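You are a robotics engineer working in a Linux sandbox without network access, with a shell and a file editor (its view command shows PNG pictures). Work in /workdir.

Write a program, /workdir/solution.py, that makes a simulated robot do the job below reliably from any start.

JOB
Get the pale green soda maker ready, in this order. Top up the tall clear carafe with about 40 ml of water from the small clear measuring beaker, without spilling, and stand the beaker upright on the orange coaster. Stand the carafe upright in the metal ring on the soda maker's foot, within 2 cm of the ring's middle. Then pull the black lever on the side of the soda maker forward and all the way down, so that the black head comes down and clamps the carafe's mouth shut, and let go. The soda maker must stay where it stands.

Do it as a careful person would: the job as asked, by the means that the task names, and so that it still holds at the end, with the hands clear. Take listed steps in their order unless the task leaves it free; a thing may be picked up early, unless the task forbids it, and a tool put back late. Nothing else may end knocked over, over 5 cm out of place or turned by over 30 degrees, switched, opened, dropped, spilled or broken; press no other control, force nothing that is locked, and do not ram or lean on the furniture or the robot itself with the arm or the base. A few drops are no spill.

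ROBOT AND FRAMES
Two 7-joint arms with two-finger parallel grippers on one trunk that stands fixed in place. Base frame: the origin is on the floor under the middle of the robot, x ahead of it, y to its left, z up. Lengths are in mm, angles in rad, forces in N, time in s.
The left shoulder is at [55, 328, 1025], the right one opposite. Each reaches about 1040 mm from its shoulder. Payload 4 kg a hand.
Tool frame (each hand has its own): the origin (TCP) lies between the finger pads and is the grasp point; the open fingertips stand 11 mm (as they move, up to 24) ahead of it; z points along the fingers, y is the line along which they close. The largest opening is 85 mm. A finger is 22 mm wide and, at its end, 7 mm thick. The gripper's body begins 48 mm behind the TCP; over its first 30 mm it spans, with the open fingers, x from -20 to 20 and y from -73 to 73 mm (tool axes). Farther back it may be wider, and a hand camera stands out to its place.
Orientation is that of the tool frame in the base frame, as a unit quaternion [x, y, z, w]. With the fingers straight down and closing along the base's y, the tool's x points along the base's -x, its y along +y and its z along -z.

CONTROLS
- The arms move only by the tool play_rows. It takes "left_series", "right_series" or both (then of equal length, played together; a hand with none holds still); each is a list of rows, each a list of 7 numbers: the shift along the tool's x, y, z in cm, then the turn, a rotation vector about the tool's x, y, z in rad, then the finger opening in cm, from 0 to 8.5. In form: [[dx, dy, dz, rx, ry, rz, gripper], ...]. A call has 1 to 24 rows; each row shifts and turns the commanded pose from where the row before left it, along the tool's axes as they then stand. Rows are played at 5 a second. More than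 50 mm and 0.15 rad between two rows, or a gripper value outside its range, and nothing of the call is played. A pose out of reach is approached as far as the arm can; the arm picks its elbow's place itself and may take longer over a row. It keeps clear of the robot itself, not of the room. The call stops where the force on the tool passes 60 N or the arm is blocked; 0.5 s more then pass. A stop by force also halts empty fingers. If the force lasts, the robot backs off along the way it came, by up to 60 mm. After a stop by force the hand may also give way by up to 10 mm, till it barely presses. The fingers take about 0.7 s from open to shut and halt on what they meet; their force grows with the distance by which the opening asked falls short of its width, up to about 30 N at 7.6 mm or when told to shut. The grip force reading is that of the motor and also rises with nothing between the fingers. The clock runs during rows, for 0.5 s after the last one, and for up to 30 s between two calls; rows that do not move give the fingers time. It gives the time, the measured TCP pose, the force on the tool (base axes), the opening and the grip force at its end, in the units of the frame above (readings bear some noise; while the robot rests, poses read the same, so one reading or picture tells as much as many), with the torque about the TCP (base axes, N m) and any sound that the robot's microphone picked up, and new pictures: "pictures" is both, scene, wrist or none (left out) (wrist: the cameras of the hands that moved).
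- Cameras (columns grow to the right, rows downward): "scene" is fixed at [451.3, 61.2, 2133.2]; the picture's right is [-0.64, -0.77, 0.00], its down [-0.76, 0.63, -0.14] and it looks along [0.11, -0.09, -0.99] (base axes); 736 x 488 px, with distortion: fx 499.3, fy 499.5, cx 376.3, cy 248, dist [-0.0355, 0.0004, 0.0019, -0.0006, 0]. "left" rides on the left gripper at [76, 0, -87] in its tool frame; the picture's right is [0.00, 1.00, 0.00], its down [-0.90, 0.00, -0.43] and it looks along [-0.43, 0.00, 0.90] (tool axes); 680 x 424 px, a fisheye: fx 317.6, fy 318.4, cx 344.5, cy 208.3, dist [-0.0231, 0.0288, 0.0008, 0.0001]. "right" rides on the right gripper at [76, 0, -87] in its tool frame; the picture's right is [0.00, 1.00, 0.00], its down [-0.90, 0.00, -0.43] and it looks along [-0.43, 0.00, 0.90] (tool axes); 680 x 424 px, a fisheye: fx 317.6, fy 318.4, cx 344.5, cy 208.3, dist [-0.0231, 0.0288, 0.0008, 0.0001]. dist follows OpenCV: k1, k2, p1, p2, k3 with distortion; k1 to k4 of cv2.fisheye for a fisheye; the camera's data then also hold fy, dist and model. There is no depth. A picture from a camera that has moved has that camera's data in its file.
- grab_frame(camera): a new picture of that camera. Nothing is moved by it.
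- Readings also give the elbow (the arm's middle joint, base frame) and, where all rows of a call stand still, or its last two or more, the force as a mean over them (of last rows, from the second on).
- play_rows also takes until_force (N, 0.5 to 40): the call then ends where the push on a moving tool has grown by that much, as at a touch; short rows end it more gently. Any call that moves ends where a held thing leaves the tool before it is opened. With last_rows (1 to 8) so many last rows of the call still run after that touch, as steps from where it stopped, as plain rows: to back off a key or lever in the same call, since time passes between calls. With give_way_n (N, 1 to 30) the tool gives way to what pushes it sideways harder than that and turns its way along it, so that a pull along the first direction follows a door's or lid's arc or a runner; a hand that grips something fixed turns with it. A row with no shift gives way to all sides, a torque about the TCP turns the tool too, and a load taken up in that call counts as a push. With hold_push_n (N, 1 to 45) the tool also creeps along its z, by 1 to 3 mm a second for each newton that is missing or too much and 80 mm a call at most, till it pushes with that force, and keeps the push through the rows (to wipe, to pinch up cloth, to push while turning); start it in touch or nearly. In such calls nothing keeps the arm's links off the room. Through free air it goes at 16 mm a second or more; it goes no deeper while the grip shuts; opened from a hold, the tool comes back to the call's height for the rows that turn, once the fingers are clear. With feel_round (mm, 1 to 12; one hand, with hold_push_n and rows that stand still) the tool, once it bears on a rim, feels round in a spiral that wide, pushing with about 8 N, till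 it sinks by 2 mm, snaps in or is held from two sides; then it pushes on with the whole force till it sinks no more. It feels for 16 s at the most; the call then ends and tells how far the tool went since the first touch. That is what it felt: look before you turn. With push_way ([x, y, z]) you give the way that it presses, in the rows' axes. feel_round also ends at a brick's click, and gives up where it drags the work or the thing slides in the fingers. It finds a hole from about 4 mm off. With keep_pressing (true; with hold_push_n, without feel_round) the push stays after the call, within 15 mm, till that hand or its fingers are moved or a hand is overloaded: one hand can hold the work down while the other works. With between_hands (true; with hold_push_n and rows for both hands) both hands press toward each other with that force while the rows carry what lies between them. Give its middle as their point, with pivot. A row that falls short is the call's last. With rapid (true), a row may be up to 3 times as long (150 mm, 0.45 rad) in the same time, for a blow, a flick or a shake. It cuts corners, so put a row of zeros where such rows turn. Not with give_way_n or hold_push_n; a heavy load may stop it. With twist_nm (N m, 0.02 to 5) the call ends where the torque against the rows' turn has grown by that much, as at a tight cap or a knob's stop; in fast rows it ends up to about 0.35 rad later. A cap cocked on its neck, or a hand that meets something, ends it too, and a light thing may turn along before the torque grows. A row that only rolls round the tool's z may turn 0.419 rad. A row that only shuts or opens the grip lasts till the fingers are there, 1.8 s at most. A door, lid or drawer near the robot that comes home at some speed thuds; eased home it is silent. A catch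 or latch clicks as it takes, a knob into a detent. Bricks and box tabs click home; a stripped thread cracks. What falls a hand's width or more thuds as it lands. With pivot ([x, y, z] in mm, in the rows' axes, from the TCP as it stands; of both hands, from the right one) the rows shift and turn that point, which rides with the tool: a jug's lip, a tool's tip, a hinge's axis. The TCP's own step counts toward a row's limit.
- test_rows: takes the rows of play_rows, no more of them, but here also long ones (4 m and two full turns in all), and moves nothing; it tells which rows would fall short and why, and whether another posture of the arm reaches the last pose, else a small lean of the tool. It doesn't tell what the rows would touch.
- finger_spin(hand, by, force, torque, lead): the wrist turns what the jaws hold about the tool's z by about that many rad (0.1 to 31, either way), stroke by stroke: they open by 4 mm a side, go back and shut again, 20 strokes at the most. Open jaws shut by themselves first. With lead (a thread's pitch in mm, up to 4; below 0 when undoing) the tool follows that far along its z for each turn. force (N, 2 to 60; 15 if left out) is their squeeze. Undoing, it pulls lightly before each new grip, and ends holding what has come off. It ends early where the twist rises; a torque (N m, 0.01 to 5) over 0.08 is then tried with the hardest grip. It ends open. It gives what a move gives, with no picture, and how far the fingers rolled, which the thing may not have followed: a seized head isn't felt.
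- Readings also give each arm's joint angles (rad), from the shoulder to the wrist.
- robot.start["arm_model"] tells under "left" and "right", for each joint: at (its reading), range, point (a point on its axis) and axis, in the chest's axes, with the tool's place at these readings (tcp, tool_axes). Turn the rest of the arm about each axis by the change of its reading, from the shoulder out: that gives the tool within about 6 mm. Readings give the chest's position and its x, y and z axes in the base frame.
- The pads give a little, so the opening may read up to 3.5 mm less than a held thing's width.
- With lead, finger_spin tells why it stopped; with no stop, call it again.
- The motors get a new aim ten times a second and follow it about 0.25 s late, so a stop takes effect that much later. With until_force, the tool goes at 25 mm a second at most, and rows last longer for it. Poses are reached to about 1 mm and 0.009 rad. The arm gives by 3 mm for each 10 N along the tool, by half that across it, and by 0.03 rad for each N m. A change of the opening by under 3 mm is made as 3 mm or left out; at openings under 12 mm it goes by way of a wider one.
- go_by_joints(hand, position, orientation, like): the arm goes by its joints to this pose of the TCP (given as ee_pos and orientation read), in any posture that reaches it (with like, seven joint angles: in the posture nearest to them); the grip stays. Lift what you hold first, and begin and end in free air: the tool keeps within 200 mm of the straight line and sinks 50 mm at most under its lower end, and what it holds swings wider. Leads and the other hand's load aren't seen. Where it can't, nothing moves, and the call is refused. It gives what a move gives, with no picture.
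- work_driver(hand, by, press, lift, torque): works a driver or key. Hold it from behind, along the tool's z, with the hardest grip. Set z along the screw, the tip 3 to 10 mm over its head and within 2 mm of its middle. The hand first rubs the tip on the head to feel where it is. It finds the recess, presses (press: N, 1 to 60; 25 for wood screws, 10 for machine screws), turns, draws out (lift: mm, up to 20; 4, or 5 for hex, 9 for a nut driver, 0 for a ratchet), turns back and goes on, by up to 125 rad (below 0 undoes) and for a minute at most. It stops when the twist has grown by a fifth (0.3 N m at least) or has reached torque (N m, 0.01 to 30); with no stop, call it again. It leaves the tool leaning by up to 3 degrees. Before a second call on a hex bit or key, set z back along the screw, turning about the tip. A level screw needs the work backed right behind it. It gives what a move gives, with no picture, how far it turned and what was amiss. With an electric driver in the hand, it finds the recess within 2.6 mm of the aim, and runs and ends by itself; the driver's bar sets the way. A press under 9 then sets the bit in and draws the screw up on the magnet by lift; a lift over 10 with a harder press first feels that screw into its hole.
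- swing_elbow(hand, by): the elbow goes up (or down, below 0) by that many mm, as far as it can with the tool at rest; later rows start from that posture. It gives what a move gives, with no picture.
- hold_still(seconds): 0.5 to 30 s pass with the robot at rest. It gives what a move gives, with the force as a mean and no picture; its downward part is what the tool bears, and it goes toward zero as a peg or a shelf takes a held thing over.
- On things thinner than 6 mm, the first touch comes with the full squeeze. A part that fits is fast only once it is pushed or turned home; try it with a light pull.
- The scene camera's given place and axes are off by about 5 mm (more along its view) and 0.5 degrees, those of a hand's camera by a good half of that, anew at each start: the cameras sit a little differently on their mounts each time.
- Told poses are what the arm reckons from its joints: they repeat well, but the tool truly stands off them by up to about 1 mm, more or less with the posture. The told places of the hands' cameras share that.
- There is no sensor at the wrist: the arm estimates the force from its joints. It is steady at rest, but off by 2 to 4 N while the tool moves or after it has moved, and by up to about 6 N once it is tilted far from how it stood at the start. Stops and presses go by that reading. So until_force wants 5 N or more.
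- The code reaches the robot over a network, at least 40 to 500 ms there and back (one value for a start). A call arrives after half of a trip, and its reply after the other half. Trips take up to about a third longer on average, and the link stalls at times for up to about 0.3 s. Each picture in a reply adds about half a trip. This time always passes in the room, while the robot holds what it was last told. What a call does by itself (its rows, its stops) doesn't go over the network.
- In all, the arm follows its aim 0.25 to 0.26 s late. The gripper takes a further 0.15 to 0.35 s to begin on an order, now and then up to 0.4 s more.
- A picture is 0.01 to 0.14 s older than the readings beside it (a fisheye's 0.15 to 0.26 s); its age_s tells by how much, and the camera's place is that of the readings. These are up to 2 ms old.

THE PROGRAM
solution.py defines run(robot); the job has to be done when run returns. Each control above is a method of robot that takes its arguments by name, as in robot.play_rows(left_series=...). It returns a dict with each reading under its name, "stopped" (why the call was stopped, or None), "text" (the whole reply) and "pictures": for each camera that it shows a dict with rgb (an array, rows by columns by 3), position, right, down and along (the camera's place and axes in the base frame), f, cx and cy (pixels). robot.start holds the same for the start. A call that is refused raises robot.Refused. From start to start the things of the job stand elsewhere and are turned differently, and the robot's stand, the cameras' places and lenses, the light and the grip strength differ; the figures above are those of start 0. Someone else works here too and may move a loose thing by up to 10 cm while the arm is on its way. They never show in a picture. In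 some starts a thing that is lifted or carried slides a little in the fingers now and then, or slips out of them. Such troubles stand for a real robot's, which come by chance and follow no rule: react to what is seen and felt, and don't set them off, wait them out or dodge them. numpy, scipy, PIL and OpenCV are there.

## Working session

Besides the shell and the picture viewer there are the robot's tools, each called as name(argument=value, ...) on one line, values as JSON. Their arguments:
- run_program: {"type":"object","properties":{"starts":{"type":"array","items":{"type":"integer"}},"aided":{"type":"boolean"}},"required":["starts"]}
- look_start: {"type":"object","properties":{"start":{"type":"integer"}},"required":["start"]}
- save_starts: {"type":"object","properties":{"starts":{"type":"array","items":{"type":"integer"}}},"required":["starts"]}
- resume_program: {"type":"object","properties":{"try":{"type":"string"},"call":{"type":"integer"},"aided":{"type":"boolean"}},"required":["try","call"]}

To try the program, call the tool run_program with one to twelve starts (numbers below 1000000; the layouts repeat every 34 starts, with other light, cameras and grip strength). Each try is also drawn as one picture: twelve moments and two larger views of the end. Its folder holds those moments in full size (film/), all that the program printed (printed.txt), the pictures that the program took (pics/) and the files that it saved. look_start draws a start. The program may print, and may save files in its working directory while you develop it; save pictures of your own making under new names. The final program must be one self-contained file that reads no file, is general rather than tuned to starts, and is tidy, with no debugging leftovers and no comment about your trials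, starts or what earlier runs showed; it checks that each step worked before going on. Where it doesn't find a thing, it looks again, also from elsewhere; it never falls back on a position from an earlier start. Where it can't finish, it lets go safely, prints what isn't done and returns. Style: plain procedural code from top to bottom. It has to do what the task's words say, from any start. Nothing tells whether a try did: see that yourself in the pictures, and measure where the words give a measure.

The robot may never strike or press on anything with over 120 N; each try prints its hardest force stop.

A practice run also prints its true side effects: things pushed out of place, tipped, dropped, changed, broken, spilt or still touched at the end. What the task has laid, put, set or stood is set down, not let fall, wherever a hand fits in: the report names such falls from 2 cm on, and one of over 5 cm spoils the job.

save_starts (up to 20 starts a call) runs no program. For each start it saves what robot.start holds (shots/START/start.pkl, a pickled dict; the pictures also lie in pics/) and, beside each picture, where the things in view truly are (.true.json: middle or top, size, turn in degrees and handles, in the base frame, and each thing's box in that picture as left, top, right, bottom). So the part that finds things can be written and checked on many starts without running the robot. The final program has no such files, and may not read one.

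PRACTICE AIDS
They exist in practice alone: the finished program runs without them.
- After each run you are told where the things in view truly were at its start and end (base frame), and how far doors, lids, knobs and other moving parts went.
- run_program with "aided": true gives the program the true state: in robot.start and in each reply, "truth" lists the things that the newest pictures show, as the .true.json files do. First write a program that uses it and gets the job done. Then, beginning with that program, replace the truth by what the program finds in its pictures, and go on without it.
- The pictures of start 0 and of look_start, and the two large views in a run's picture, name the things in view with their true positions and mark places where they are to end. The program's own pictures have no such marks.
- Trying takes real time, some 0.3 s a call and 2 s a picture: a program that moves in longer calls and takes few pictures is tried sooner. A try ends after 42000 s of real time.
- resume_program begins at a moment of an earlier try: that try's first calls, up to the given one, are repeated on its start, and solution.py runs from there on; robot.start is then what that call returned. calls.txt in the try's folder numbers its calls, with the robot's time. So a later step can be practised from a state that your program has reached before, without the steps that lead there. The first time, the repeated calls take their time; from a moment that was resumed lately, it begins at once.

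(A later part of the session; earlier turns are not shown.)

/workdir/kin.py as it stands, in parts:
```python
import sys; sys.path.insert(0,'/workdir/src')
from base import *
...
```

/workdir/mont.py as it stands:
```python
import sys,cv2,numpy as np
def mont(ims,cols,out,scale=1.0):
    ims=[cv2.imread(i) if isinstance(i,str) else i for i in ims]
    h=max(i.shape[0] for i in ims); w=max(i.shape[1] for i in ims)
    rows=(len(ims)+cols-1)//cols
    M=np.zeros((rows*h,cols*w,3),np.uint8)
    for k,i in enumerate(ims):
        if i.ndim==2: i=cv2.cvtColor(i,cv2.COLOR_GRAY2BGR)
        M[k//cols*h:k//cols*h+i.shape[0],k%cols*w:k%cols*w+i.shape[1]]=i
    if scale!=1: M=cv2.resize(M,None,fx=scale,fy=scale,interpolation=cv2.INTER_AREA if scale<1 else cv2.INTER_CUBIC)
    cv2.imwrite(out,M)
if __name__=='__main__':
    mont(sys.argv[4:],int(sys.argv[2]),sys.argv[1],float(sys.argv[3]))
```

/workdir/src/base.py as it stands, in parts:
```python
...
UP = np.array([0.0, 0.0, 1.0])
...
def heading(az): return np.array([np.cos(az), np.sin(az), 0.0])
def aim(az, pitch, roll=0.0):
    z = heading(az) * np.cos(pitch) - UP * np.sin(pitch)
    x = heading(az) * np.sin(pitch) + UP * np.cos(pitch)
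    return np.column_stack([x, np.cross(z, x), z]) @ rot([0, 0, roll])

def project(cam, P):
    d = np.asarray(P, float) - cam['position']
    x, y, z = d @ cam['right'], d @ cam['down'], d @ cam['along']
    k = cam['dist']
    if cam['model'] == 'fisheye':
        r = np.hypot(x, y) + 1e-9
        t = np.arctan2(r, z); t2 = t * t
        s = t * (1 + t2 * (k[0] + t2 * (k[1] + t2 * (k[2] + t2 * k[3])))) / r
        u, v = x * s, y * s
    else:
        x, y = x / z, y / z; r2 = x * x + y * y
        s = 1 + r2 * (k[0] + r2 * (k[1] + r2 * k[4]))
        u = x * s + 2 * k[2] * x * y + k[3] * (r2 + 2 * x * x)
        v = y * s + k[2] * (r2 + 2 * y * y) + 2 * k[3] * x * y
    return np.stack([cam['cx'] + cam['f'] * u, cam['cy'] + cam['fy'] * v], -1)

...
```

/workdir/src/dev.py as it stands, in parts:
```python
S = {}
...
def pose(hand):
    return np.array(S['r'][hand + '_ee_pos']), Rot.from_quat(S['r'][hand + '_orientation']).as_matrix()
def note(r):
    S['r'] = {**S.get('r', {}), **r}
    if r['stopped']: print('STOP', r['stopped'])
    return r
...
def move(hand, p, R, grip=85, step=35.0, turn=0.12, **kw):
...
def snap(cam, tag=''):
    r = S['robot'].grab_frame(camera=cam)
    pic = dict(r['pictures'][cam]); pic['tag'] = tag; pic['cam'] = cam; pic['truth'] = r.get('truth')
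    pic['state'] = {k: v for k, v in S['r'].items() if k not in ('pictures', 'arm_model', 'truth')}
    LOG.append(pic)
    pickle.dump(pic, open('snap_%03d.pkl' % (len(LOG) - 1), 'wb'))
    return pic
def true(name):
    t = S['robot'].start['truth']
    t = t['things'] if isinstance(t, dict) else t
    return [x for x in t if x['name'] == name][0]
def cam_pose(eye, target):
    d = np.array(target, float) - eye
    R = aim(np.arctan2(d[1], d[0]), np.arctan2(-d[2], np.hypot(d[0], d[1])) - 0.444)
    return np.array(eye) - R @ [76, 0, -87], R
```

```bash
cd /workdir; cat > sv.py <<'E'
import sys,pickle,glob,cv2,numpy as np
from mont import mont
def load(run,i): return pickle.load(open(glob.glob(f'/workdir/runs/{run:03d}_*')[0]+'/snap_%03d.pkl'%i,'rb'))
def bgr(p,g=1.0): 
    im=np.ascontiguousarray(p['rgb'][...,::-1])
    return im if g==1 else (255*(im/255.)**g).astype(np.uint8)
if __name__=='__main__':
    run=int(sys.argv[1]); cols=int(sys.argv[2]); ims=[]
    for i in sys.argv[3:]:
        p=load(run,int(i)); im=bgr(p); cv2.putText(im,f"{i} {p['cam']} {p['tag']}",(5,15),0,0.5,(0,255,255),1); ims.append(im)
    mont(ims,cols,'v/a.png')
E
python3 sv.py 4 2 0 1 6 7 8 10 11 12; python3 -c "
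from sv import *
for i in range(15):
  for t in load(4,i)['truth'] or []:
    if t['name'] in ('soda maker','soda maker head','soda maker gas button') or 'pasta maker'==t['name']: print(i,t)
" | sort -k2 | cut -c1-330 | uniq -f1 -w 40
```

```text
3 {'name': 'pasta maker', 'centre': [830.0, 320.0, 1040.0], 'size': [206.0, 254.0, 260.0], 'yaw': -90.0, 'tilt': 0, 'foot_top_z': [910.0, 1170.0]}
1 {'name': 'soda maker gas button', 'centre': [780.0, -60.0, 1274.0], 'handles': [[780.0, -60.0, 1280.0]], 'moves': 'slides', 'axis': [0.0, 0.0, -1.0], 'now': -0.0, 'shut_open': [0.0, 8.0]}
1 {'name': 'soda maker head', 'centre': [755.0, -60.0, 1182.0], 'moves': 'slides', 'axis': [0.0, 0.0, -1.0], 'now': 0.2, 'shut_open': [0.0, 53.0]}
10 {'name': 'soda maker', 'centre': [800.0, -60.0, 1086.0], 'size': [125.0, 230.0, 352.0], 'yaw': -90.0, 'tilt': 0, 'foot_top_z': [910.0, 1262.0]}
```

View /workdir/v/a.png

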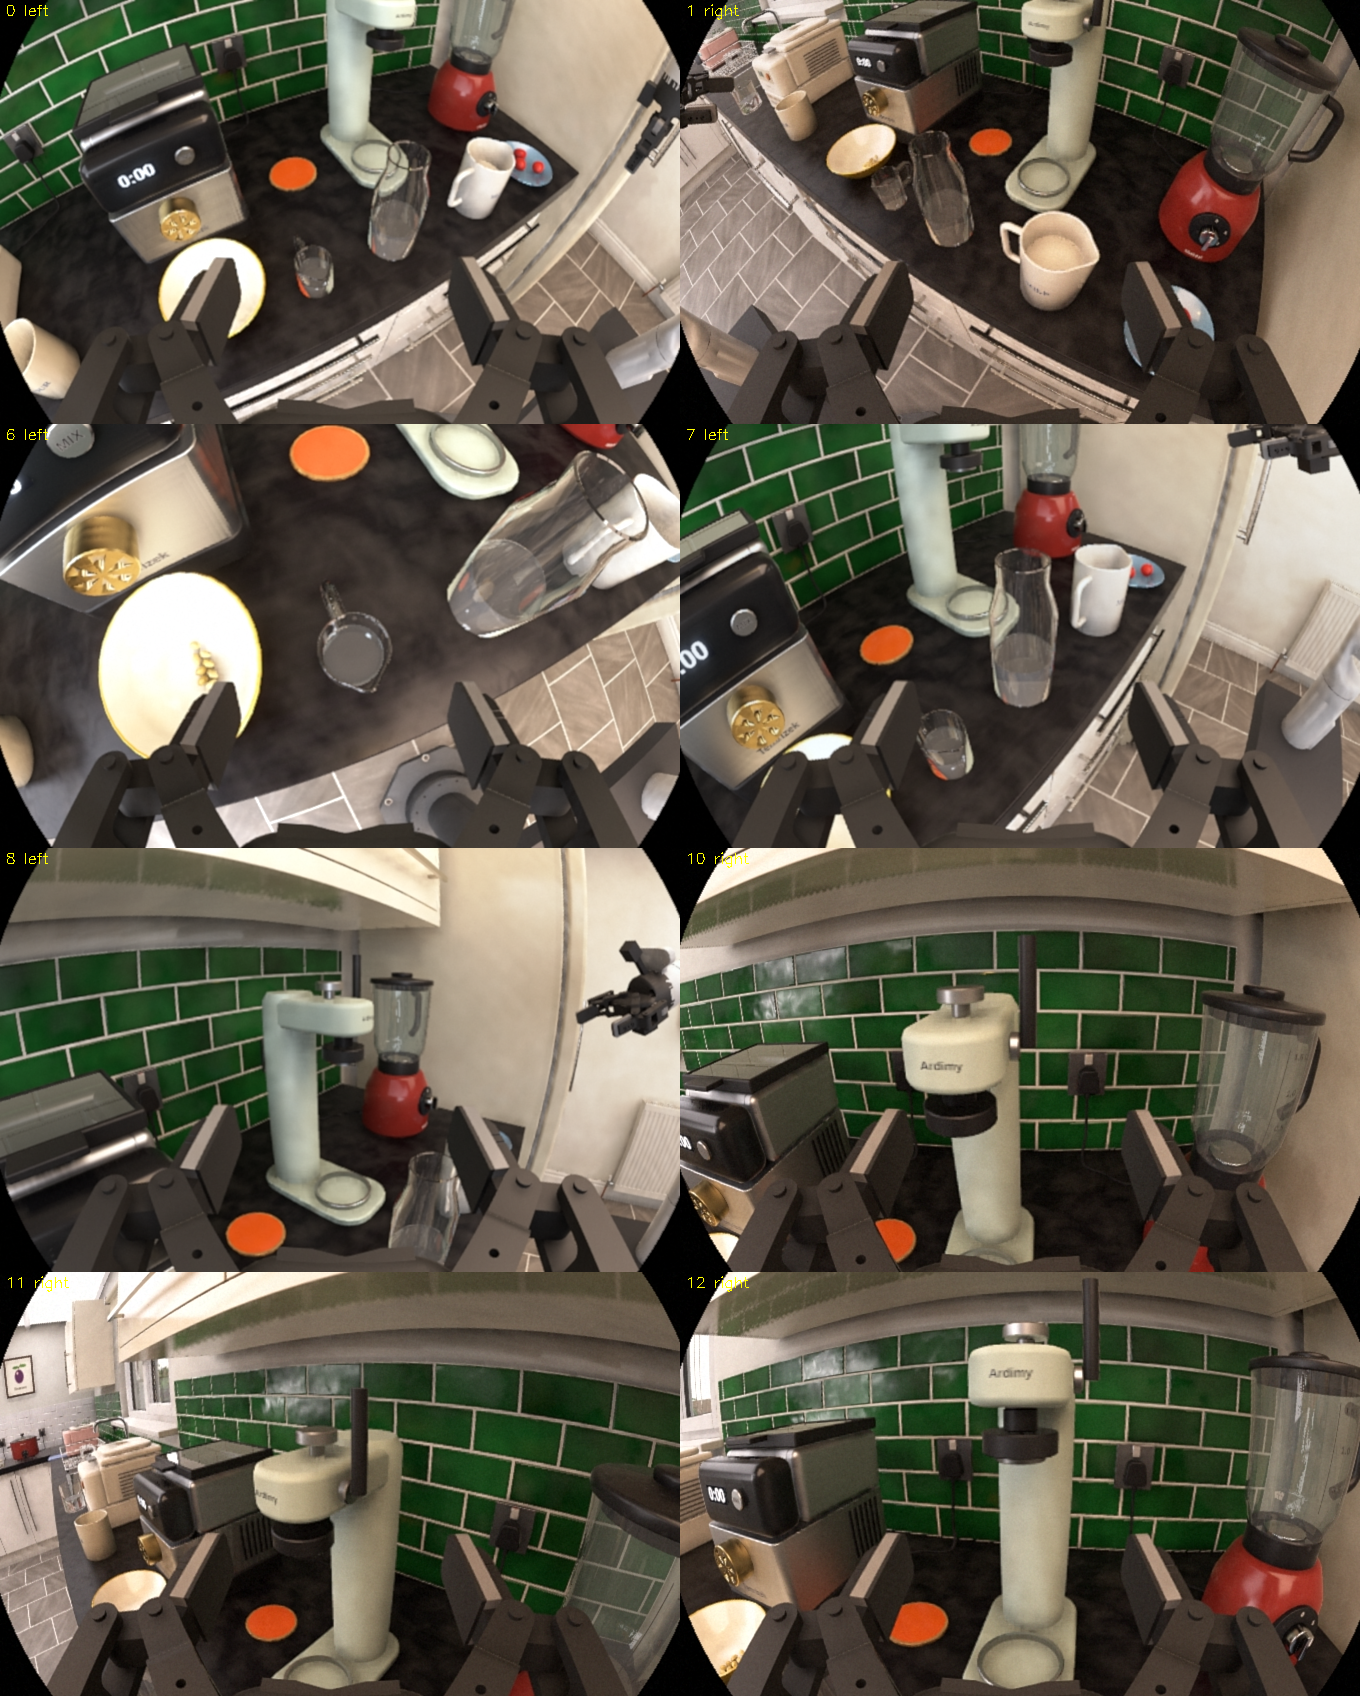

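```bash
cd /workdir; cat > rect.py <<'E'
import sys; sys.path.insert(0,'/workdir/src')
from base import *
from sv import *
def rect(p,o,ex,ey,xr,yr,s=5,g=0.7,tick=10):
    xs=np.arange(xr[0],xr[1],1/s); ys=np.arange(yr[1],yr[0],-1/s)
    P=np.array(o,float)+xs[None,:,None]*np.array(ex)+ys[:,None,None]*np.array(ey)
    uv=project(p,P).astype(np.float32)
    im=cv2.remap(bgr(p,g),uv[...,0],uv[...,1],cv2.INTER_CUBIC)
    for x in range(int(np.ceil(xr[0]/tick))*tick,int(xr[1]),tick):
        cv2.putText(im,str(x),(int((x-xr[0])*s)-8,im.shape[0]-4),0,0.35,(0,255,255),1)
        for y in range(int(np.ceil(yr[0]/tick))*tick,int(yr[1]),tick):
            cv2.circle(im,(int((x-xr[0])*s),int((yr[1]-y)*s)),1,(0,255,255),-1)
    for y in range(int(np.ceil(yr[0]/tick))*tick,int(yr[1]),tick):
        cv2.putText(im,str(y),(0,int((yr[1]-y)*s)+4),0,0.35,(0,255,255),1)
    return im
def facing(p,o,xr,yr,**k):
    d=np.array(o,float)-p['position']; az=np.arctan2(d[1],d[0])
    return rect(p,o,heading(az-np.pi/2),UP,xr,yr,**k)
E
python3 -c "
from rect import *
a=rect(load(4,6),[590,170,980],[1,0,0],[0,1,0],(-60,60),(-50,50))
b=facing(load(4,4),[577,170,910],(-60,60),(-30,110))
c=facing(load(4,7),[576,25,910],(-60,60),(-30,220),s=4)
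d=rect(load(4,13),[755,-60,934],[0,-1,0],[1,0,0],(-80,80),(-90,90),s=4)
e=rect(load(4,12),[770,-60,1200],[0,-1,0],[0,0,1],(-70,80),(-50,140),s=4)
f=rect(load(4,11),[755,-116,1200],[1,0,0],[0,0,1],(-70,80),(-50,140),s=4)
mont([a,b,c,d,e,f],3,'v/a.png')
"
```

```text
(no output)
```

View /workdir/v/a.png

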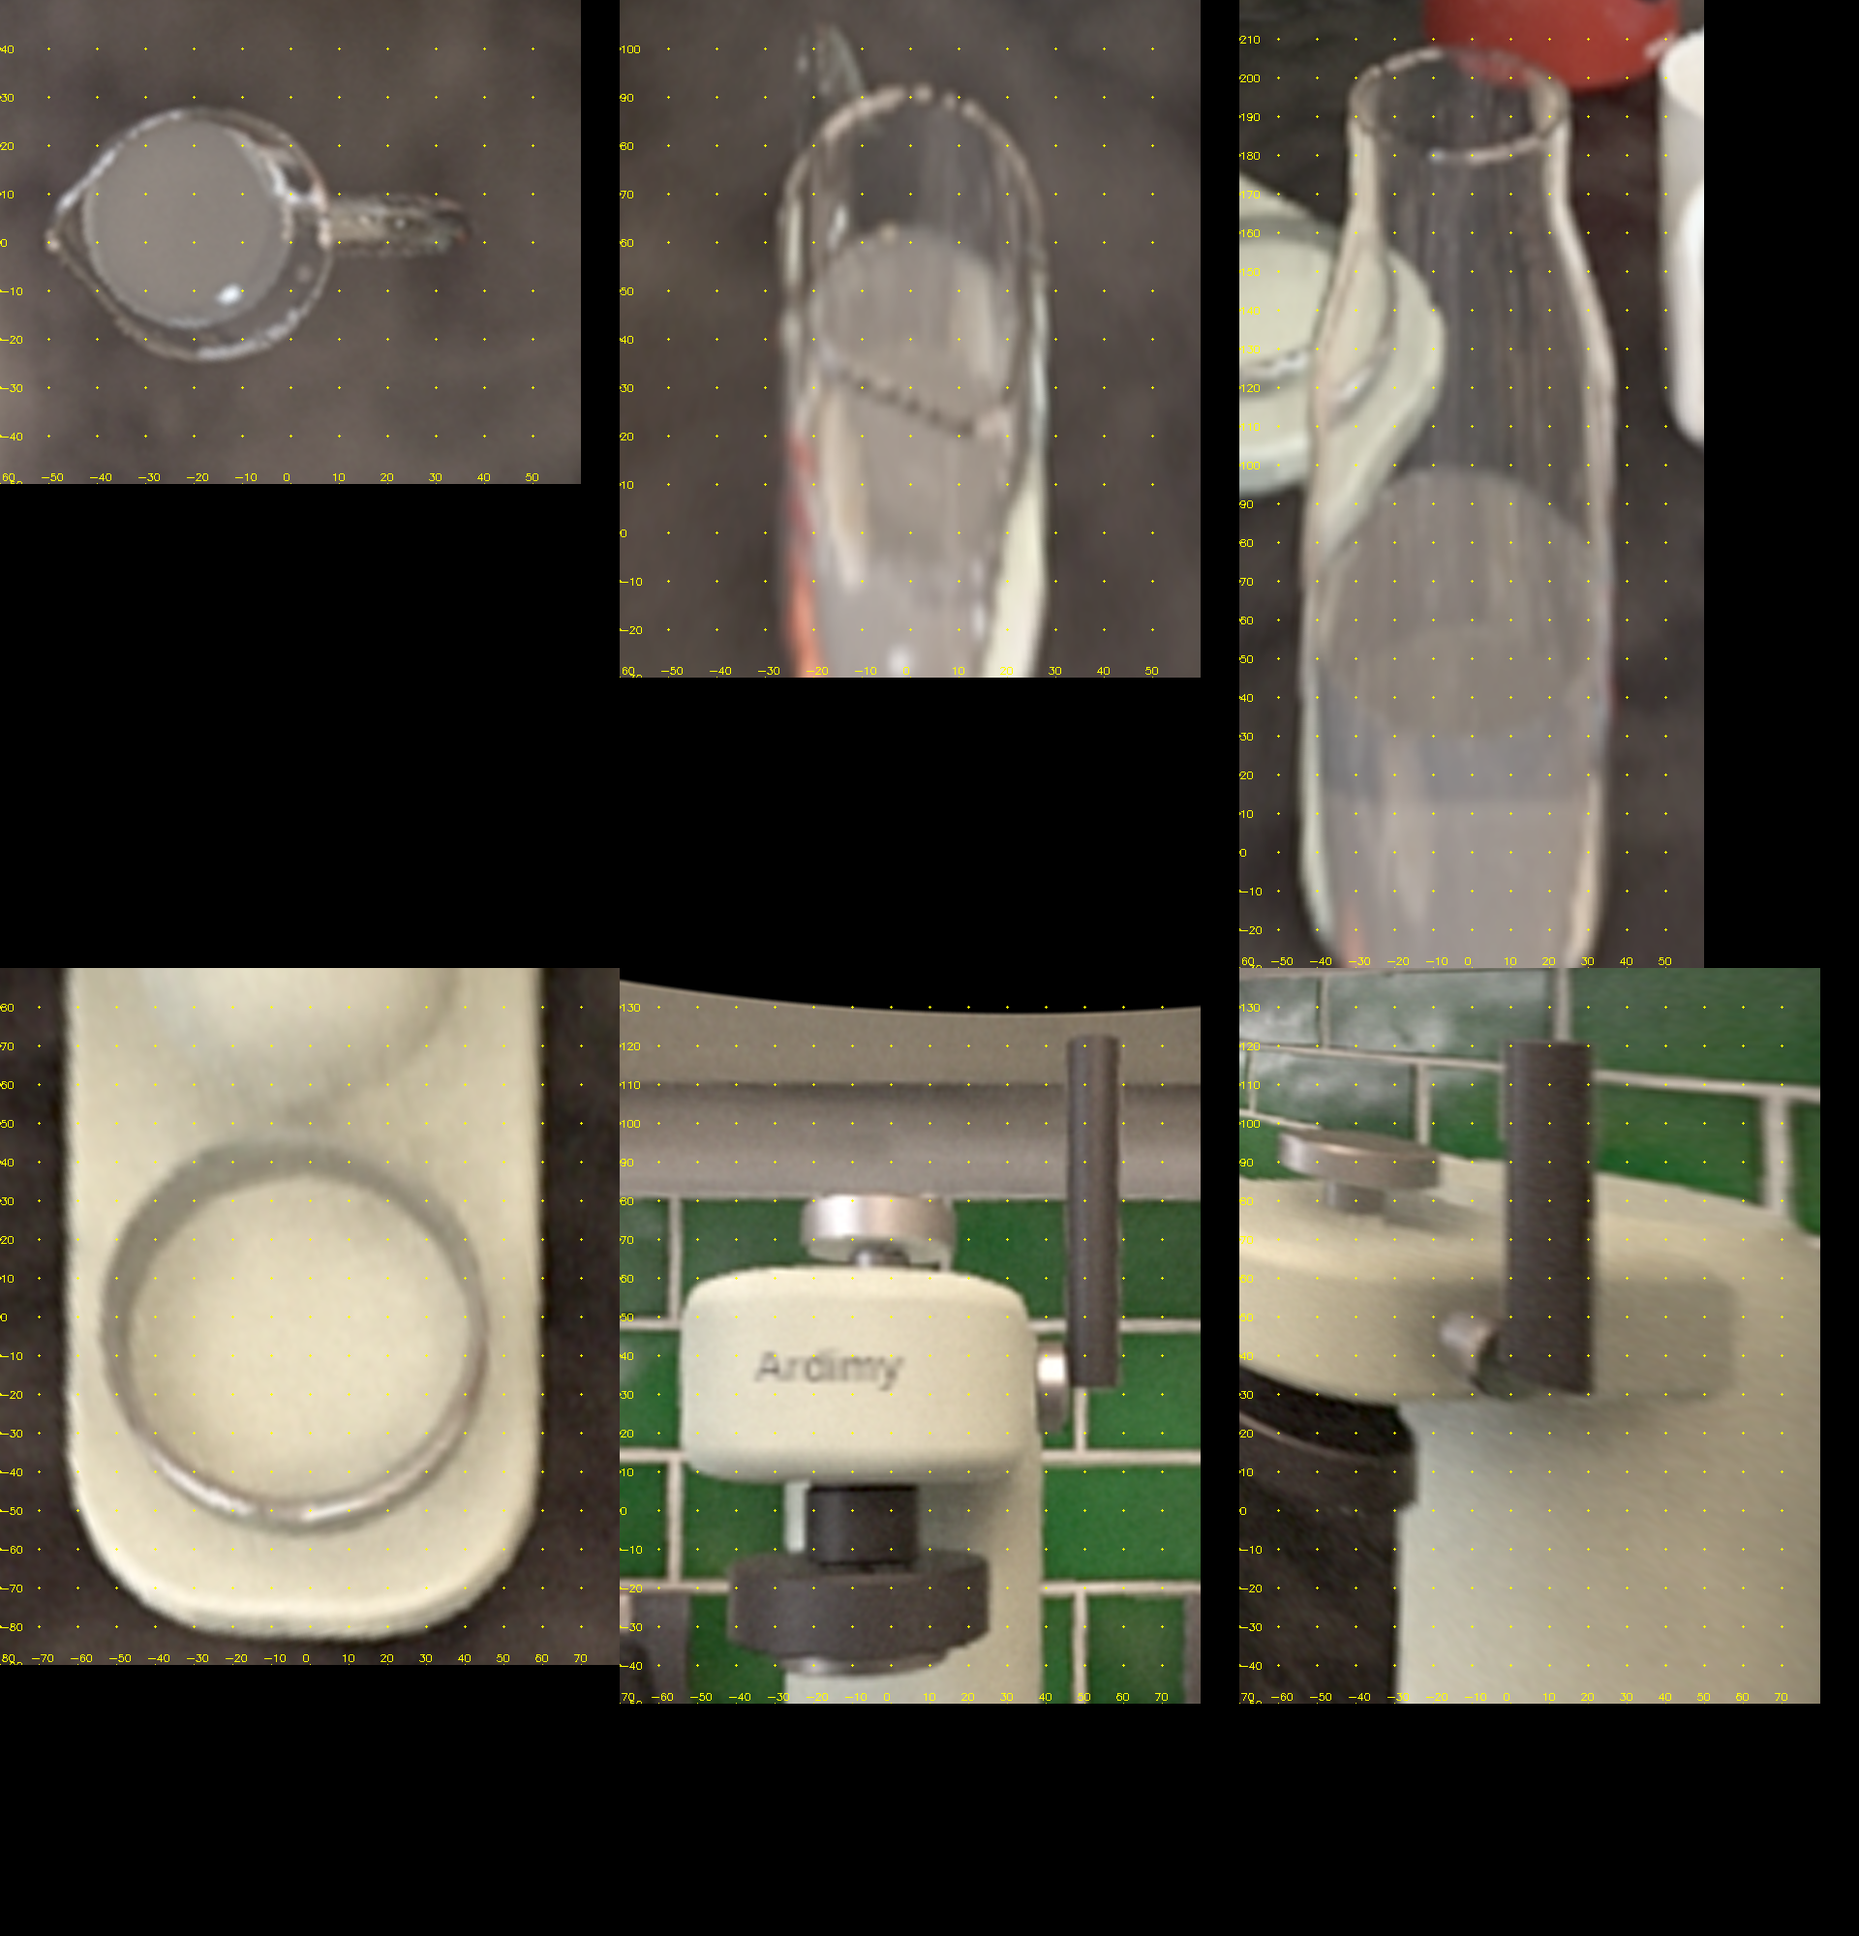

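```bash
cd /workdir; cat > src/e2.py <<'E'
def run(robot):
    S['robot'] = robot; note(robot.start)
    D = np.radians
    for hand, s in (('left', 1), ('right', -1)):
        p, R = pose(hand)
        move(hand, p + [0, 0, 50], aim(D(90 * s), D(90)))
        move(hand, p + [0, 0, 50], aim(D(0), D(90)))
    b = true('small measuring beaker'); yaw = D(b['yaw']); B = np.array(b['centre']) + 12 * heading(yaw); B[2] = 910
    C = np.array(true('soda carafe')['centre']); C[2] = 910
    move('left', [380, 100, 1180], aim(0, D(90)), 64)
    move('right', *cam_pose([380, -170, 1280], [380, 100, 1270])); snap('right', 'hand side')
    move('left', [380, 100, 1180], aim(D(-90), D(90)), 64); snap('right', 'hand front')
    move('left', [420, 200, 1180], aim(0, D(90)), 64)
    eye = C + [-120, -130, 240]
    move('right', *cam_pose(eye, C + [0, 0, 110])); snap('right', 'before')
    R = aim(yaw + np.pi, D(90))
    move('left', B + [0, 0, 140], R, 70); snap('left', 'above')
    move('left', B + [0, 0, 44], R, 70, step=15); snap('left', 'at')
    move('left', B + [0, 0, 44], R, 0); snap('left', 'shut')
    p0, R0 = pose('left')
    lip = R0.T @ (B + 33 * heading(yaw) + [0, 0, 70] - p0)
    move('left', B + [0, 0, 240], R, 0, step=15); snap('left', 'lifted')
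    az = D(-35)
    def at(t, dz=15, back=0):
        R = aim(az, D(90 - t)); return C + [0, 0, 194 + dz] + heading(az) * (6 + back) - R @ lip, R
    move('left', *at(15, 90, 0), 0, step=15, turn=0.06)
    move('left', *at(25, 40, 0), 0, step=15, turn=0.06)
    move('left', *at(30, 15), 0, step=10, turn=0.03); snap('right', '30'); snap('left', '30')
    for t in (40, 45, 50, 55, 60, 65, 70):
        r = move('left', *at(t), 0, step=10, turn=0.02); snap('right', '%d' % t); snap('left', '%d' % t)
        r = robot.hold_still(seconds=2); print(r['text'][-200:]); snap('right', '%d later' % t)
    move('left', *at(30, 15), 0, step=10, turn=0.04)
    move('left', *at(15, 90, 0), 0, step=15, turn=0.06)
    move('left', B + [0, 0, 240], R, 0, step=15, turn=0.06); snap('left', 'after')
    move('left', B + [0, 0, 45], R, 0, step=15)
    move('left', B + [0, 0, 45], R, 70); snap('left', 'down')
    move('left', B + [0, 0, 140], R, 70); snap('left', 'above'); snap('right', 'after')
E
sed -i "s/^    print(hand, 't%.1f'.*/    print(hand[0], 't%.1f' % r['time'], p1, 'e', np.round(p1 - p, 1), round(float(np.linalg.norm(Rot.from_matrix(R.T @ R1).as_rotvec())), 3), np.round(r[hand + '_joint angles'], 1), 'F', r[hand + '_ft_force'], r[hand + '_finger_gap'])/" src/dev.py
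cat src/base.py src/dev.py src/e2.py > solution.py; cat >> solution.py <<'E'
_run = run
def run(robot):
    _run(robot); print('.' * 1600)
E
```

```text
(no output)
```

run_program(starts=[1], aided=true)

```text
start 1: the program ran to its end; ended at 106 s after 70 calls; force stops 0; side effects: fridge left freezer door is still touched; picture: runs/005_start1/film.png
truly, at the start (base frame, mm): small measuring beaker middle [590.0, 170.0, 945.0], turned 180.0 degrees; soda carafe middle [576.0, 25.0, 1007.0], turned 35.0 degrees; cork coaster middle [809.0, 102.0, 913.0], turned -58.0 degrees; soda maker stand top [755.0, -60.0, 926.0], turned -90.0 degrees; soda maker clamp lever middle [770.0, -114.0, 1268.0], turned to 0.1 degrees (shut 0.0, open 85.0); strawberry middle [550.0, -388.0, 929.0], turned -154.0 degrees; strawberry middle [581.0, -347.0, 929.0], turned 86.0 degrees; blue berry dish middle [580.0, -370.0, 921.0], turned 90.0 degrees; strawberry middle [604.0, -380.0, 930.0], turned -29.0 degrees; white milk pitcher middle [570.0, -150.0, 972.0], turned -90.0 degrees; yellow pasta dish middle [615.0, 320.0, 936.0], turned 90.0 degrees; pasta die ring middle [689.0, 320.0, 1035.0], turned to 60.0 degrees (shut 0.0, open 60.0); pasta maker start button middle [701.0, 275.0, 1123.0], slid to -0.0 (shut 0.0, open 3.0); blender speed dial middle [717.0, -370.0, 995.0], turned to 0.0 degrees (shut 0.0, open 120.0); flour crock middle [610.0, 660.0, 965.0], turned -90.0 degrees; blender jug middle [810.0, -395.0, 1163.0], turned -90.0 degrees
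truly, at the end (base frame, mm): small measuring beaker middle [588.0, 169.0, 945.0], turned 179.0 degrees; soda carafe middle [571.0, 27.0, 1009.0], turned 35.0 degrees; cork coaster middle [809.0, 102.0, 913.0], turned -58.0 degrees; soda maker stand top [755.0, -60.0, 926.0], turned -90.0 degrees; soda maker clamp lever middle [770.0, -114.0, 1268.0], turned to 0.1 degrees (shut 0.0, open 85.0); white milk pitcher middle [570.0, -150.0, 972.0], turned -90.0 degrees; pasta maker start button middle [701.0, 275.0, 1123.0], slid to -0.0 (shut 0.0, open 3.0); pasta die ring middle [689.0, 320.0, 1035.0], turned to 60.0 degrees (shut 0.0, open 60.0); yellow pasta dish middle [615.0, 320.0, 936.0], turned 90.0 degrees; soda maker head middle [755.0, -60.0, 1182.0], slid to 0.2 (shut 0.0, open 53.0); pasta maker middle [830.0, 320.0, 1040.0], turned -90.0 degrees; pasta maker tub middle [860.0, 320.0, 1117.0], turned -90.0 degrees; soda maker middle [800.0, -60.0, 1086.0], turned -90.0 degrees; pasta maker lid middle [857.0, 320.0, 1183.0], turned to -0.0 degrees (shut 0.0, open 98.0); soda maker gas button middle [780.0, -60.0, 1274.0], slid to -0.0 (shut 0.0, open 8.0); cutlery top drawer middle [721.0, 329.0, 755.0], slid to 0.0 (shut 0.0, open 445.0)
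truly, parts that move: soda maker clamp lever turns from 0 (shut) to 85 (open) degrees: 0.1 at the start, 0.1 to 0.1 on the way, 0.1 at the end; pasta die ring turns from 0 (shut) to 60 (open) degrees: 60 at the start, 60 to 60 on the way, 60 at the end; pasta maker start button slides from 0 (shut) to 3 (open) mm: -0 at the start, -0 to -0 on the way, -0 at the end; blender speed dial turns from 0 (shut) to 120 (open) degrees: 0 at the start, 0 to 0 on the way, 0 at the end; soda maker head slides from 0 (shut) to 53 (open) mm: 0.2 at the start, 0.2 to 0.2 on the way, 0.2 at the end; soda maker gas button slides from 0 (shut) to 8 (open) mm: -0 at the start, -0 to -0 on the way, -0 at the end; pasta maker lid turns from 0 (shut) to 98 (open) degrees: -0 at the start, -0 to -0 on the way, -0 at the end; cutlery top drawer slides from 0 (shut) to 445 (open) mm: 0 at the start, 0 to 0 on the way, 0 at the end
1 N
chest position: [-0.4, -0.3, 1024.7]
chest axes: [[1.0, 0.0, 0.0007], [0.0, 1.0, 0.0002], [-0.0007, -0.0002, 1.0]]
hardest press of base, trunk or arm so far: 34 N
stops so far: 1
l t93.2 [ 614.7   -1.5 1113.2] e [-0.1  0.3 -0.3] 0.007 [-2.2 -0.6 -2.2  1.2 -0.7  1.1  0.5] F [0.8, -0.1, 1.5] 49.6
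l t94.9 [ 6.1240e+02 -3.0000e-01  1.1783e+03] e [-0.1 -0.2  0.3] 0.004 [-2.5 -0.8 -2.3  0.3 -0.7  1.9  0.2] F [0.6, 0.5, -1.7] 49.6
l t98.1 [ 577.5  169.8 1150.7] e [-0.5 -0.2  0.7] 0.003 [-2.6 -0.7 -2.2  0.6 -0.6  2.   0. ] F [-0.6, -0.8, -0.5] 49.6
l t102.0 [578.3 170.  957. ] e [0.3 0.  2. ] 0.002 [-2.4 -0.8 -2.2  1.3 -0.6  1.4  0.2] F [-1.9, -0.3, 4.9] 49.6
l t103.3 [577.9 169.7 952.3] e [-0.1 -0.3 -2.7] 0.007 [-2.4 -0.8 -2.2  1.3 -0.6  1.4  0.2] F [0.8, -0.5, 1.1] 70.8
l t105.0 [ 577.3  170.1 1050.2] e [-0.7  0.1  0.2] 0.002 [-2.4 -0.7 -2.2  1.  -0.6  1.6  0.1] F [1.3, -2.3, -1.8] 70.8
................................................................................................................................................................................................................................................................................................................................................................................................................................................................................................................................................................................................................................................................................................................................................................................................................................................................................................................................................................................................................................................................................................................................................................................................................................................................................................................................................................................................................................................................................................................................................................................................................................................................
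```

```bash
cd /workdir; grep -v '^chest\|^\.\.\.' runs/005_start1/printed.txt | cut -c1-170 | awk '!s[$0]++' | head -70; python3 sv.py 5 3 0 1 2 4 6 7 8 19 27
```

```text
l t3.4 [ 373.1  336.  1180. ] e [-0.3  0.4  0.7] 0.005 [-2.  -0.1 -1.8  1.4 -0.1  1.7 -1.4] F [0.4, 0.6, -0.5] 85.2
l t6.9 [ 373.   335.6 1178.8] e [-0.4  0.  -0.5] 0.008 [-2.2 -0.1 -2.   1.4 -0.1  1.7  0.1] F [-0.2, 0.3, 0.7] 85.2
r t10.5 [ 373.6 -335.4 1179.8] e [-0.2  0.   0.2] 0.004 [-2.  -0.1 -1.8  1.4 -0.1  1.7 -1.4] F [0.3, 0.4, 0.4] 85.2
r t14.0 [ 373.5 -335.1 1179.9] e [-0.3  0.3  0.3] 0.004 [-2.1 -0.1 -1.9  1.4 -0.1  1.7  0.2] F [0.8, -1.6, -0.5] 85.2
l t16.2 [ 379.1  100.5 1179.9] e [-0.9  0.5 -0.1] 0.004 [-1.9 -0.3 -2.2  1.2 -0.2  1.8 -0.3] F [0.2, 0.2, -0.7] 64.4
STOP stopped in row 20 (right hand): the arm was blocked; the commanded pose is now the measured one
r t21.7 [ 369.   -75.7 1239.8] e [-11.  -15.7  -4.8] 0.131 [-0.9  1.6 -2.   2.3  0.2  0.   1. ] F [-0.1, 1.8, 0.9] 85.2
l t25.6 [ 380.1   99.9 1179.9] e [ 0.1 -0.1 -0.1] 0.002 [-2.1 -0.2 -2.4  1.2 -0.2  1.8  1.2] F [1.1, -0.5, 1.1] 64.4
l t29.4 [ 420.4  200.7 1179.1] e [ 0.4  0.7 -0.9] 0.006 [-2.2 -0.3 -2.1  1.2 -0.2  1.8 -0.1] F [0.4, -1.5, -2.5] 64.4
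r t31.6 [ 506.6  -57.6 1058.3] e [ 2.4 -4.9 -0.7] 0.01 [-0.7  1.  -1.4  2.4 -0.1 -0.8  1. ] F [-2.2, -0.3, -0.9] 85.2
l t33.8 [ 578.5  171.6 1048.9] e [ 0.5  1.6 -1.1] 0.007 [-2.5 -0.7 -2.3  1.  -0.5  1.6  0.1] F [-0.4, -1.1, 0.2] 70.4
l t36.2 [578.4 168.5 953.7] e [ 0.4 -1.5 -0.3] 0.009 [-2.5 -0.8 -2.3  1.3 -0.6  1.4  0.2] F [0.1, -0.4, 0.1] 70.4
l t38.1 [577.9 170.5 954.7] e [-0.1  0.5  0.7] 0.005 [-2.4 -0.8 -2.3  1.3 -0.6  1.4  0.1] F [-0.1, -1.0, 0.4] 49.6
l t42.9 [ 577.4  170.5 1150.5] e [-0.6  0.5  0.5] 0.007 [-2.6 -0.7 -2.3  0.7 -0.6  1.9 -0. ] F [0.9, -2.1, -0.1] 49.6
l t46.5 [ 613.5   -1.3 1176.8] e [ 1.  -1.2 -1.2] 0.005 [-2.5 -0.8 -2.4  0.4 -0.6  1.8  0.2] F [0.1, 0.1, -1.4] 49.6
l t47.9 [ 6.1390e+02 -1.0000e+00  1.1358e+03] e [-0.4  0.4  0.9] 0.01 [-2.3 -0.6 -2.3  1.  -0.6  1.3  0.4] F [0.9, -0.2, 0.1] 49.6
l t49.2 [ 614.3   -1.9 1113.1] e [-0.5 -0.1 -0.4] 0.01 [-2.2 -0.5 -2.3  1.2 -0.6  1.1  0.5] F [0.3, 0.2, -0.5] 49.6
l t52.5 [ 615.    -1.8 1120.6] e [-0.1  0.2 -0.1] 0.004 [-2.2 -0.4 -2.3  1.4 -0.7  0.8  0.6] F [2.1, 1.4, 0.7] 49.6
omething, up to 23 N
hardest press of base, trunk or arm so far: 34 N
stops so far: 1
l t57.9 [ 614.8   -1.6 1124.3] e [-0.   0.2  0. ] 0.004 [-2.2 -0.4 -2.4  1.5 -0.8  0.7  0.7] F [2.0, 0.2, -1.0] 49.6
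omething, up to 22 N
l t63.3 [ 6.1490e+02 -8.0000e-01  1.1277e+03] e [ 0.6  0.6 -0.2] 0.007 [-2.2 -0.3 -2.5  1.6 -0.8  0.5  0.8] F [0.4, -0.2, -0.6] 49.6
l t68.9 [ 6.1340e+02 -1.1000e+00  1.1312e+03] e [-0.2 -0.2 -0.2] 0.002 [-2.3 -0.3 -2.6  1.7 -1.   0.4  1. ] F [1.6, -0.6, -1.6] 49.6
omething, up to 21 N
l t74.2 [ 612.9   -1.2 1135.2] e [ 0.4 -1.   0.4] 0.002 [-2.3 -0.3 -2.6  1.8 -1.4  0.3  1.4] F [0.4, 0.9, -1.1] 49.6
l t79.7 [6.112e+02 9.000e-01 1.138e+03] e [-0.1  0.2 -0.1] 0.003 [-2.2 -0.3 -2.5  1.9 -1.9  0.4  1.9] F [1.1, -0.4, 0.8] 49.6
l t85.1 [ 609.9    1.5 1141.8] e [ 0.1 -0.2  0.6] 0.003 [-2.1 -0.3 -2.4  2.  -2.2  0.5  2.2] F [-0.6, 0.8, -0.1] 49.6
l t93.2 [ 614.7   -1.5 1113.2] e [-0.1  0.3 -0.3] 0.007 [-2.2 -0.6 -2.2  1.2 -0.7  1.1  0.5] F [0.8, -0.1, 1.5] 49.6
l t94.9 [ 6.1240e+02 -3.0000e-01  1.1783e+03] e [-0.1 -0.2  0.3] 0.004 [-2.5 -0.8 -2.3  0.3 -0.7  1.9  0.2] F [0.6, 0.5, -1.7] 49.6
l t98.1 [ 577.5  169.8 1150.7] e [-0.5 -0.2  0.7] 0.003 [-2.6 -0.7 -2.2  0.6 -0.6  2.   0. ] F [-0.6, -0.8, -0.5] 49.6
l t102.0 [578.3 170.  957. ] e [0.3 0.  2. ] 0.002 [-2.4 -0.8 -2.2  1.3 -0.6  1.4  0.2] F [-1.9, -0.3, 4.9] 49.6
l t103.3 [577.9 169.7 952.3] e [-0.1 -0.3 -2.7] 0.007 [-2.4 -0.8 -2.2  1.3 -0.6  1.4  0.2] F [0.8, -0.5, 1.1] 70.8
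l t105.0 [ 577.3  170.1 1050.2] e [-0.7  0.1  0.2] 0.002 [-2.4 -0.7 -2.2  1.  -0.6  1.6  0.1] F [1.3, -2.3, -1.8] 70.8
```

View /workdir/v/a.png

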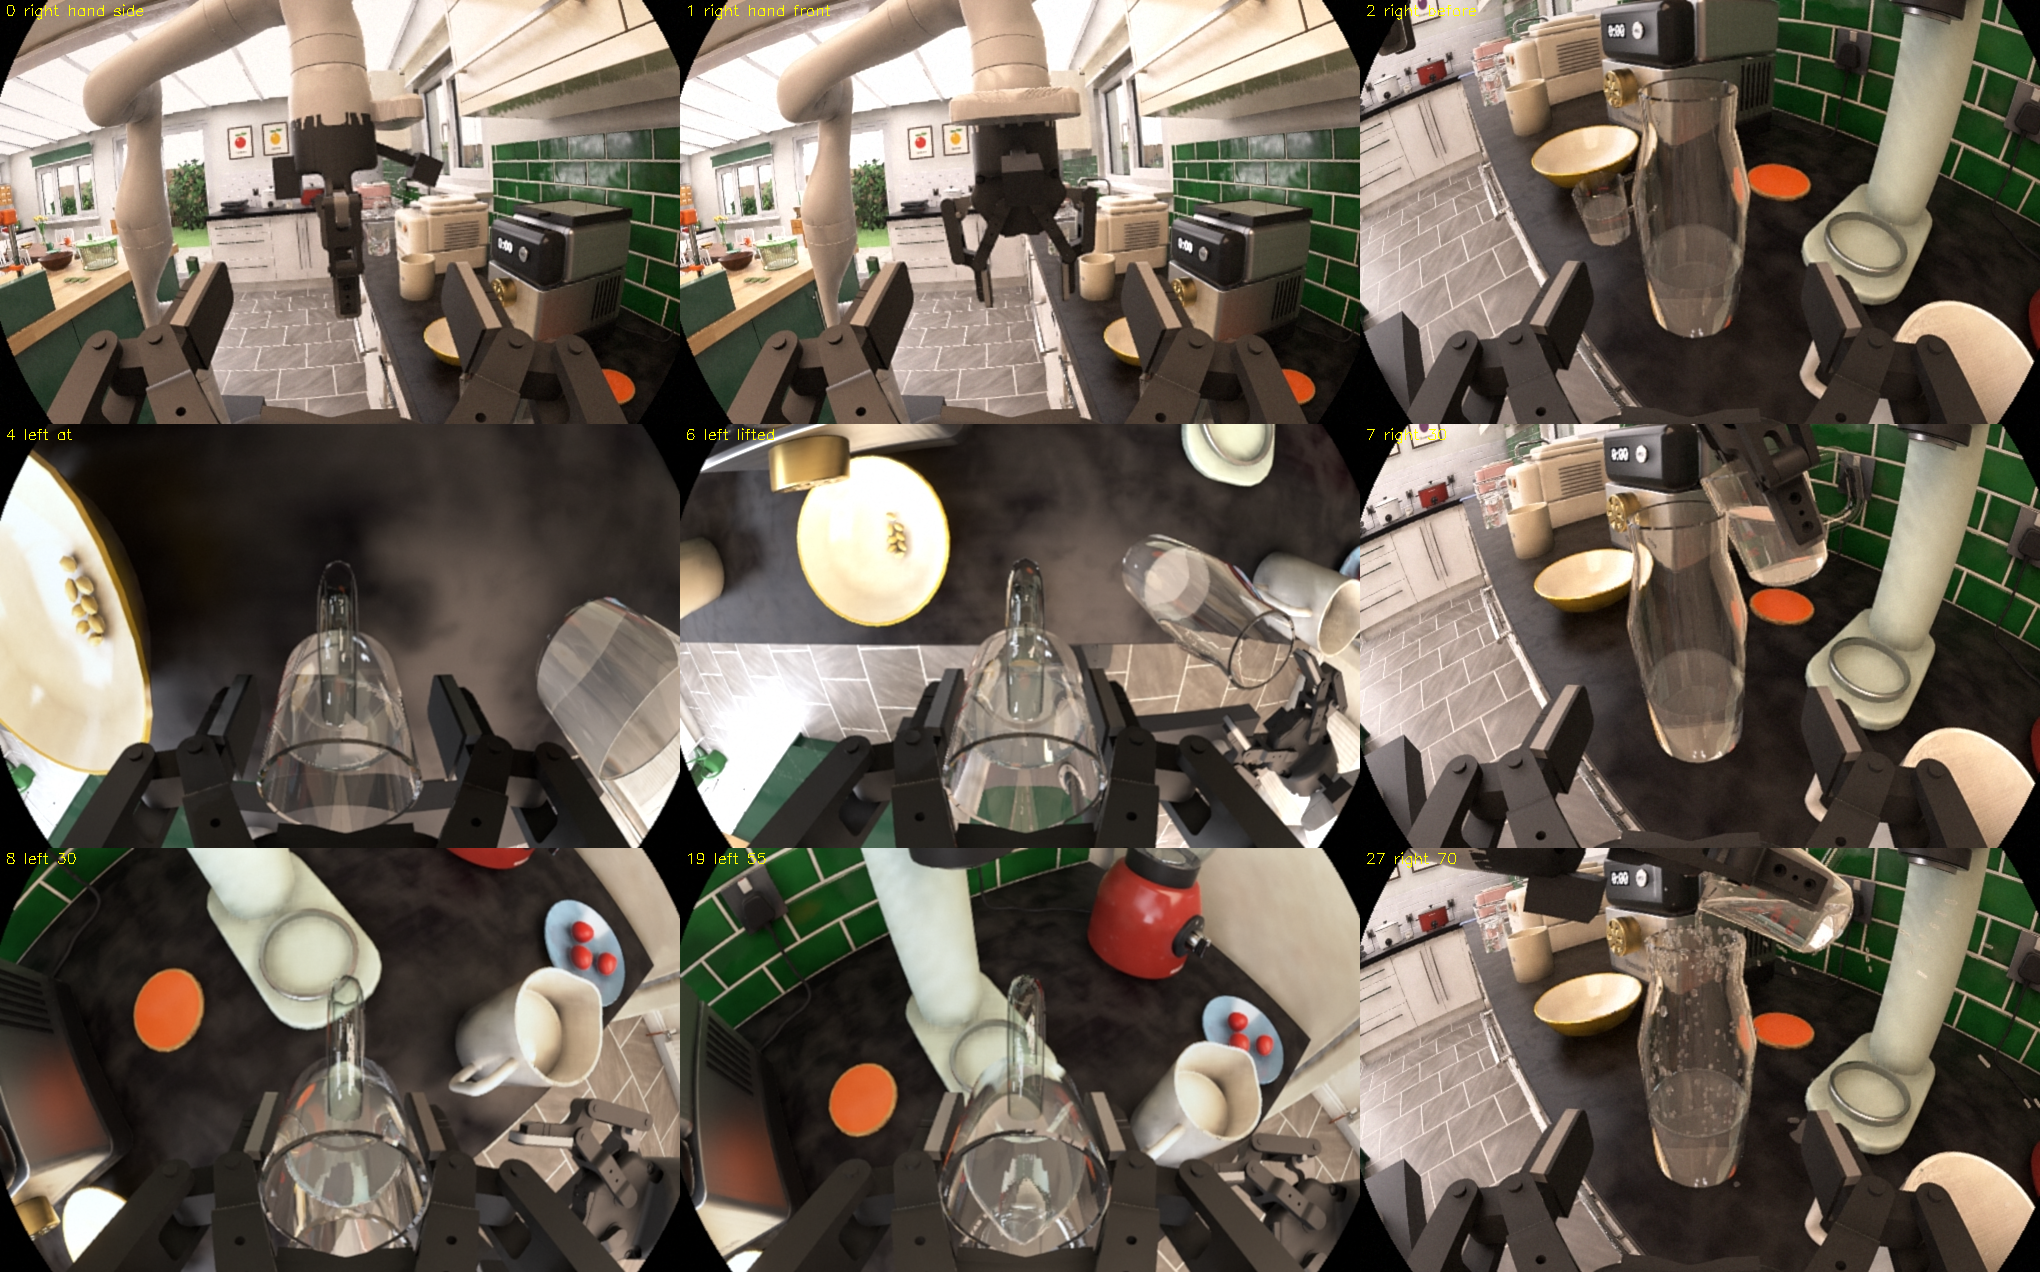

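```bash
cd /workdir; python3 -c "
from sv import *
ims=[]
for i in (9,11,12,14,15,17,18,20,21,23,24,26,27,29,33):
    p=load(5,i); im=cv2.resize(bgr(p,0.8)[0:370,230:530],None,fx=1.3,fy=1.3,interpolation=cv2.INTER_CUBIC); cv2.putText(im,f\"{i} {p['cam']} {p['tag']}\",(5,470),0,0.5,(0,255,255),1); ims.append(im)
mont(ims,5,'v/a.png')
for i in (2,7,9,12,15,18,21,24,27,33):
    print(i,[(t['centre'],t['tilt'],[k for k in t if k not in ('name','centre','size','yaw','tilt','foot_top_z','handles')]) for t in load(5,i)['truth'] if t['name'] in ('soda carafe','small measuring beaker')])
print(load(5,20)['state']['text'])
"
```

```text
2 [([590.0, 170.0, 945.0], 0, []), ([576.0, 25.0, 1007.0], 0, [])]
7 [([629.0, -13.0, 1109.0], 22, []), ([571.0, 27.0, 1009.0], 3, [])]
9 [([630.0, -12.0, 1120.0], 32, []), ([573.0, 26.0, 1008.0], 2, [])]
12 [([630.0, -12.0, 1125.0], 37, []), ([574.0, 25.0, 1008.0], 1, [])]
15 [([629.0, -12.0, 1131.0], 42, []), ([576.0, 25.0, 1007.0], 0, [])]
18 [([628.0, -12.0, 1136.0], 47, []), ([576.0, 25.0, 1007.0], 0, [])]
21 [([627.0, -12.0, 1141.0], 52, []), ([576.0, 25.0, 1007.0], 0, [])]
24 [([624.0, -9.0, 1145.0], 57, []), ([576.0, 25.0, 1007.0], 0, [])]
27 [([622.0, -8.0, 1150.0], 62, []), ([576.0, 25.0, 1007.0], 0, [])]
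33 [([588.0, 169.0, 945.0], 0, []), ([571.0, 27.0, 1009.0], 3, [])]
time: 68.9
left_ee_pos: [613.4, -1.1, 1131.2]
left_orientation: [0.846, -0.266, 0.44, 0.139]
left_ft_force: [1.6, -0.6, -1.6]
left_moment: [-0.16, -0.06, -0.2]
left_finger_gap: 49.6
left_grasp_force: 25.7
left_joint angles: [-2.272, -0.29, -2.573, 1.714, -1.028, 0.382, 1.031]
left_elbow: [126.0, 225.0, 1426.9]
right_ee_pos: [505.2, -54.6, 1059.2]
right_orientation: [0.706, 0.307, 0.585, -0.256]
right_ft_force: [-1.2, 0.1, -0.5]
right_moment: [-0.26, 0.01, 0.06]
right_finger_gap: 85.2
right_grasp_force: 0.1
right_joint angles: [-0.668, 0.955, -1.435, 2.447, -0.084, -0.833, 1.004]
right_elbow: [320.1, -549.1, 1272.9]
left joints allow a turn about the tool's z of: [2.269, -4.189]
the right upper arm leant on something, up to 23 N
chest position: [-0.4, -0.3, 1024.7]
chest axes: [[1.0, 0.0, 0.0007], [0.0, 1.0, 0.0002], [-0.0007, -0.0002, 1.0]]
hardest press of base, trunk or arm so far: 34 N
stops so far: 1
```

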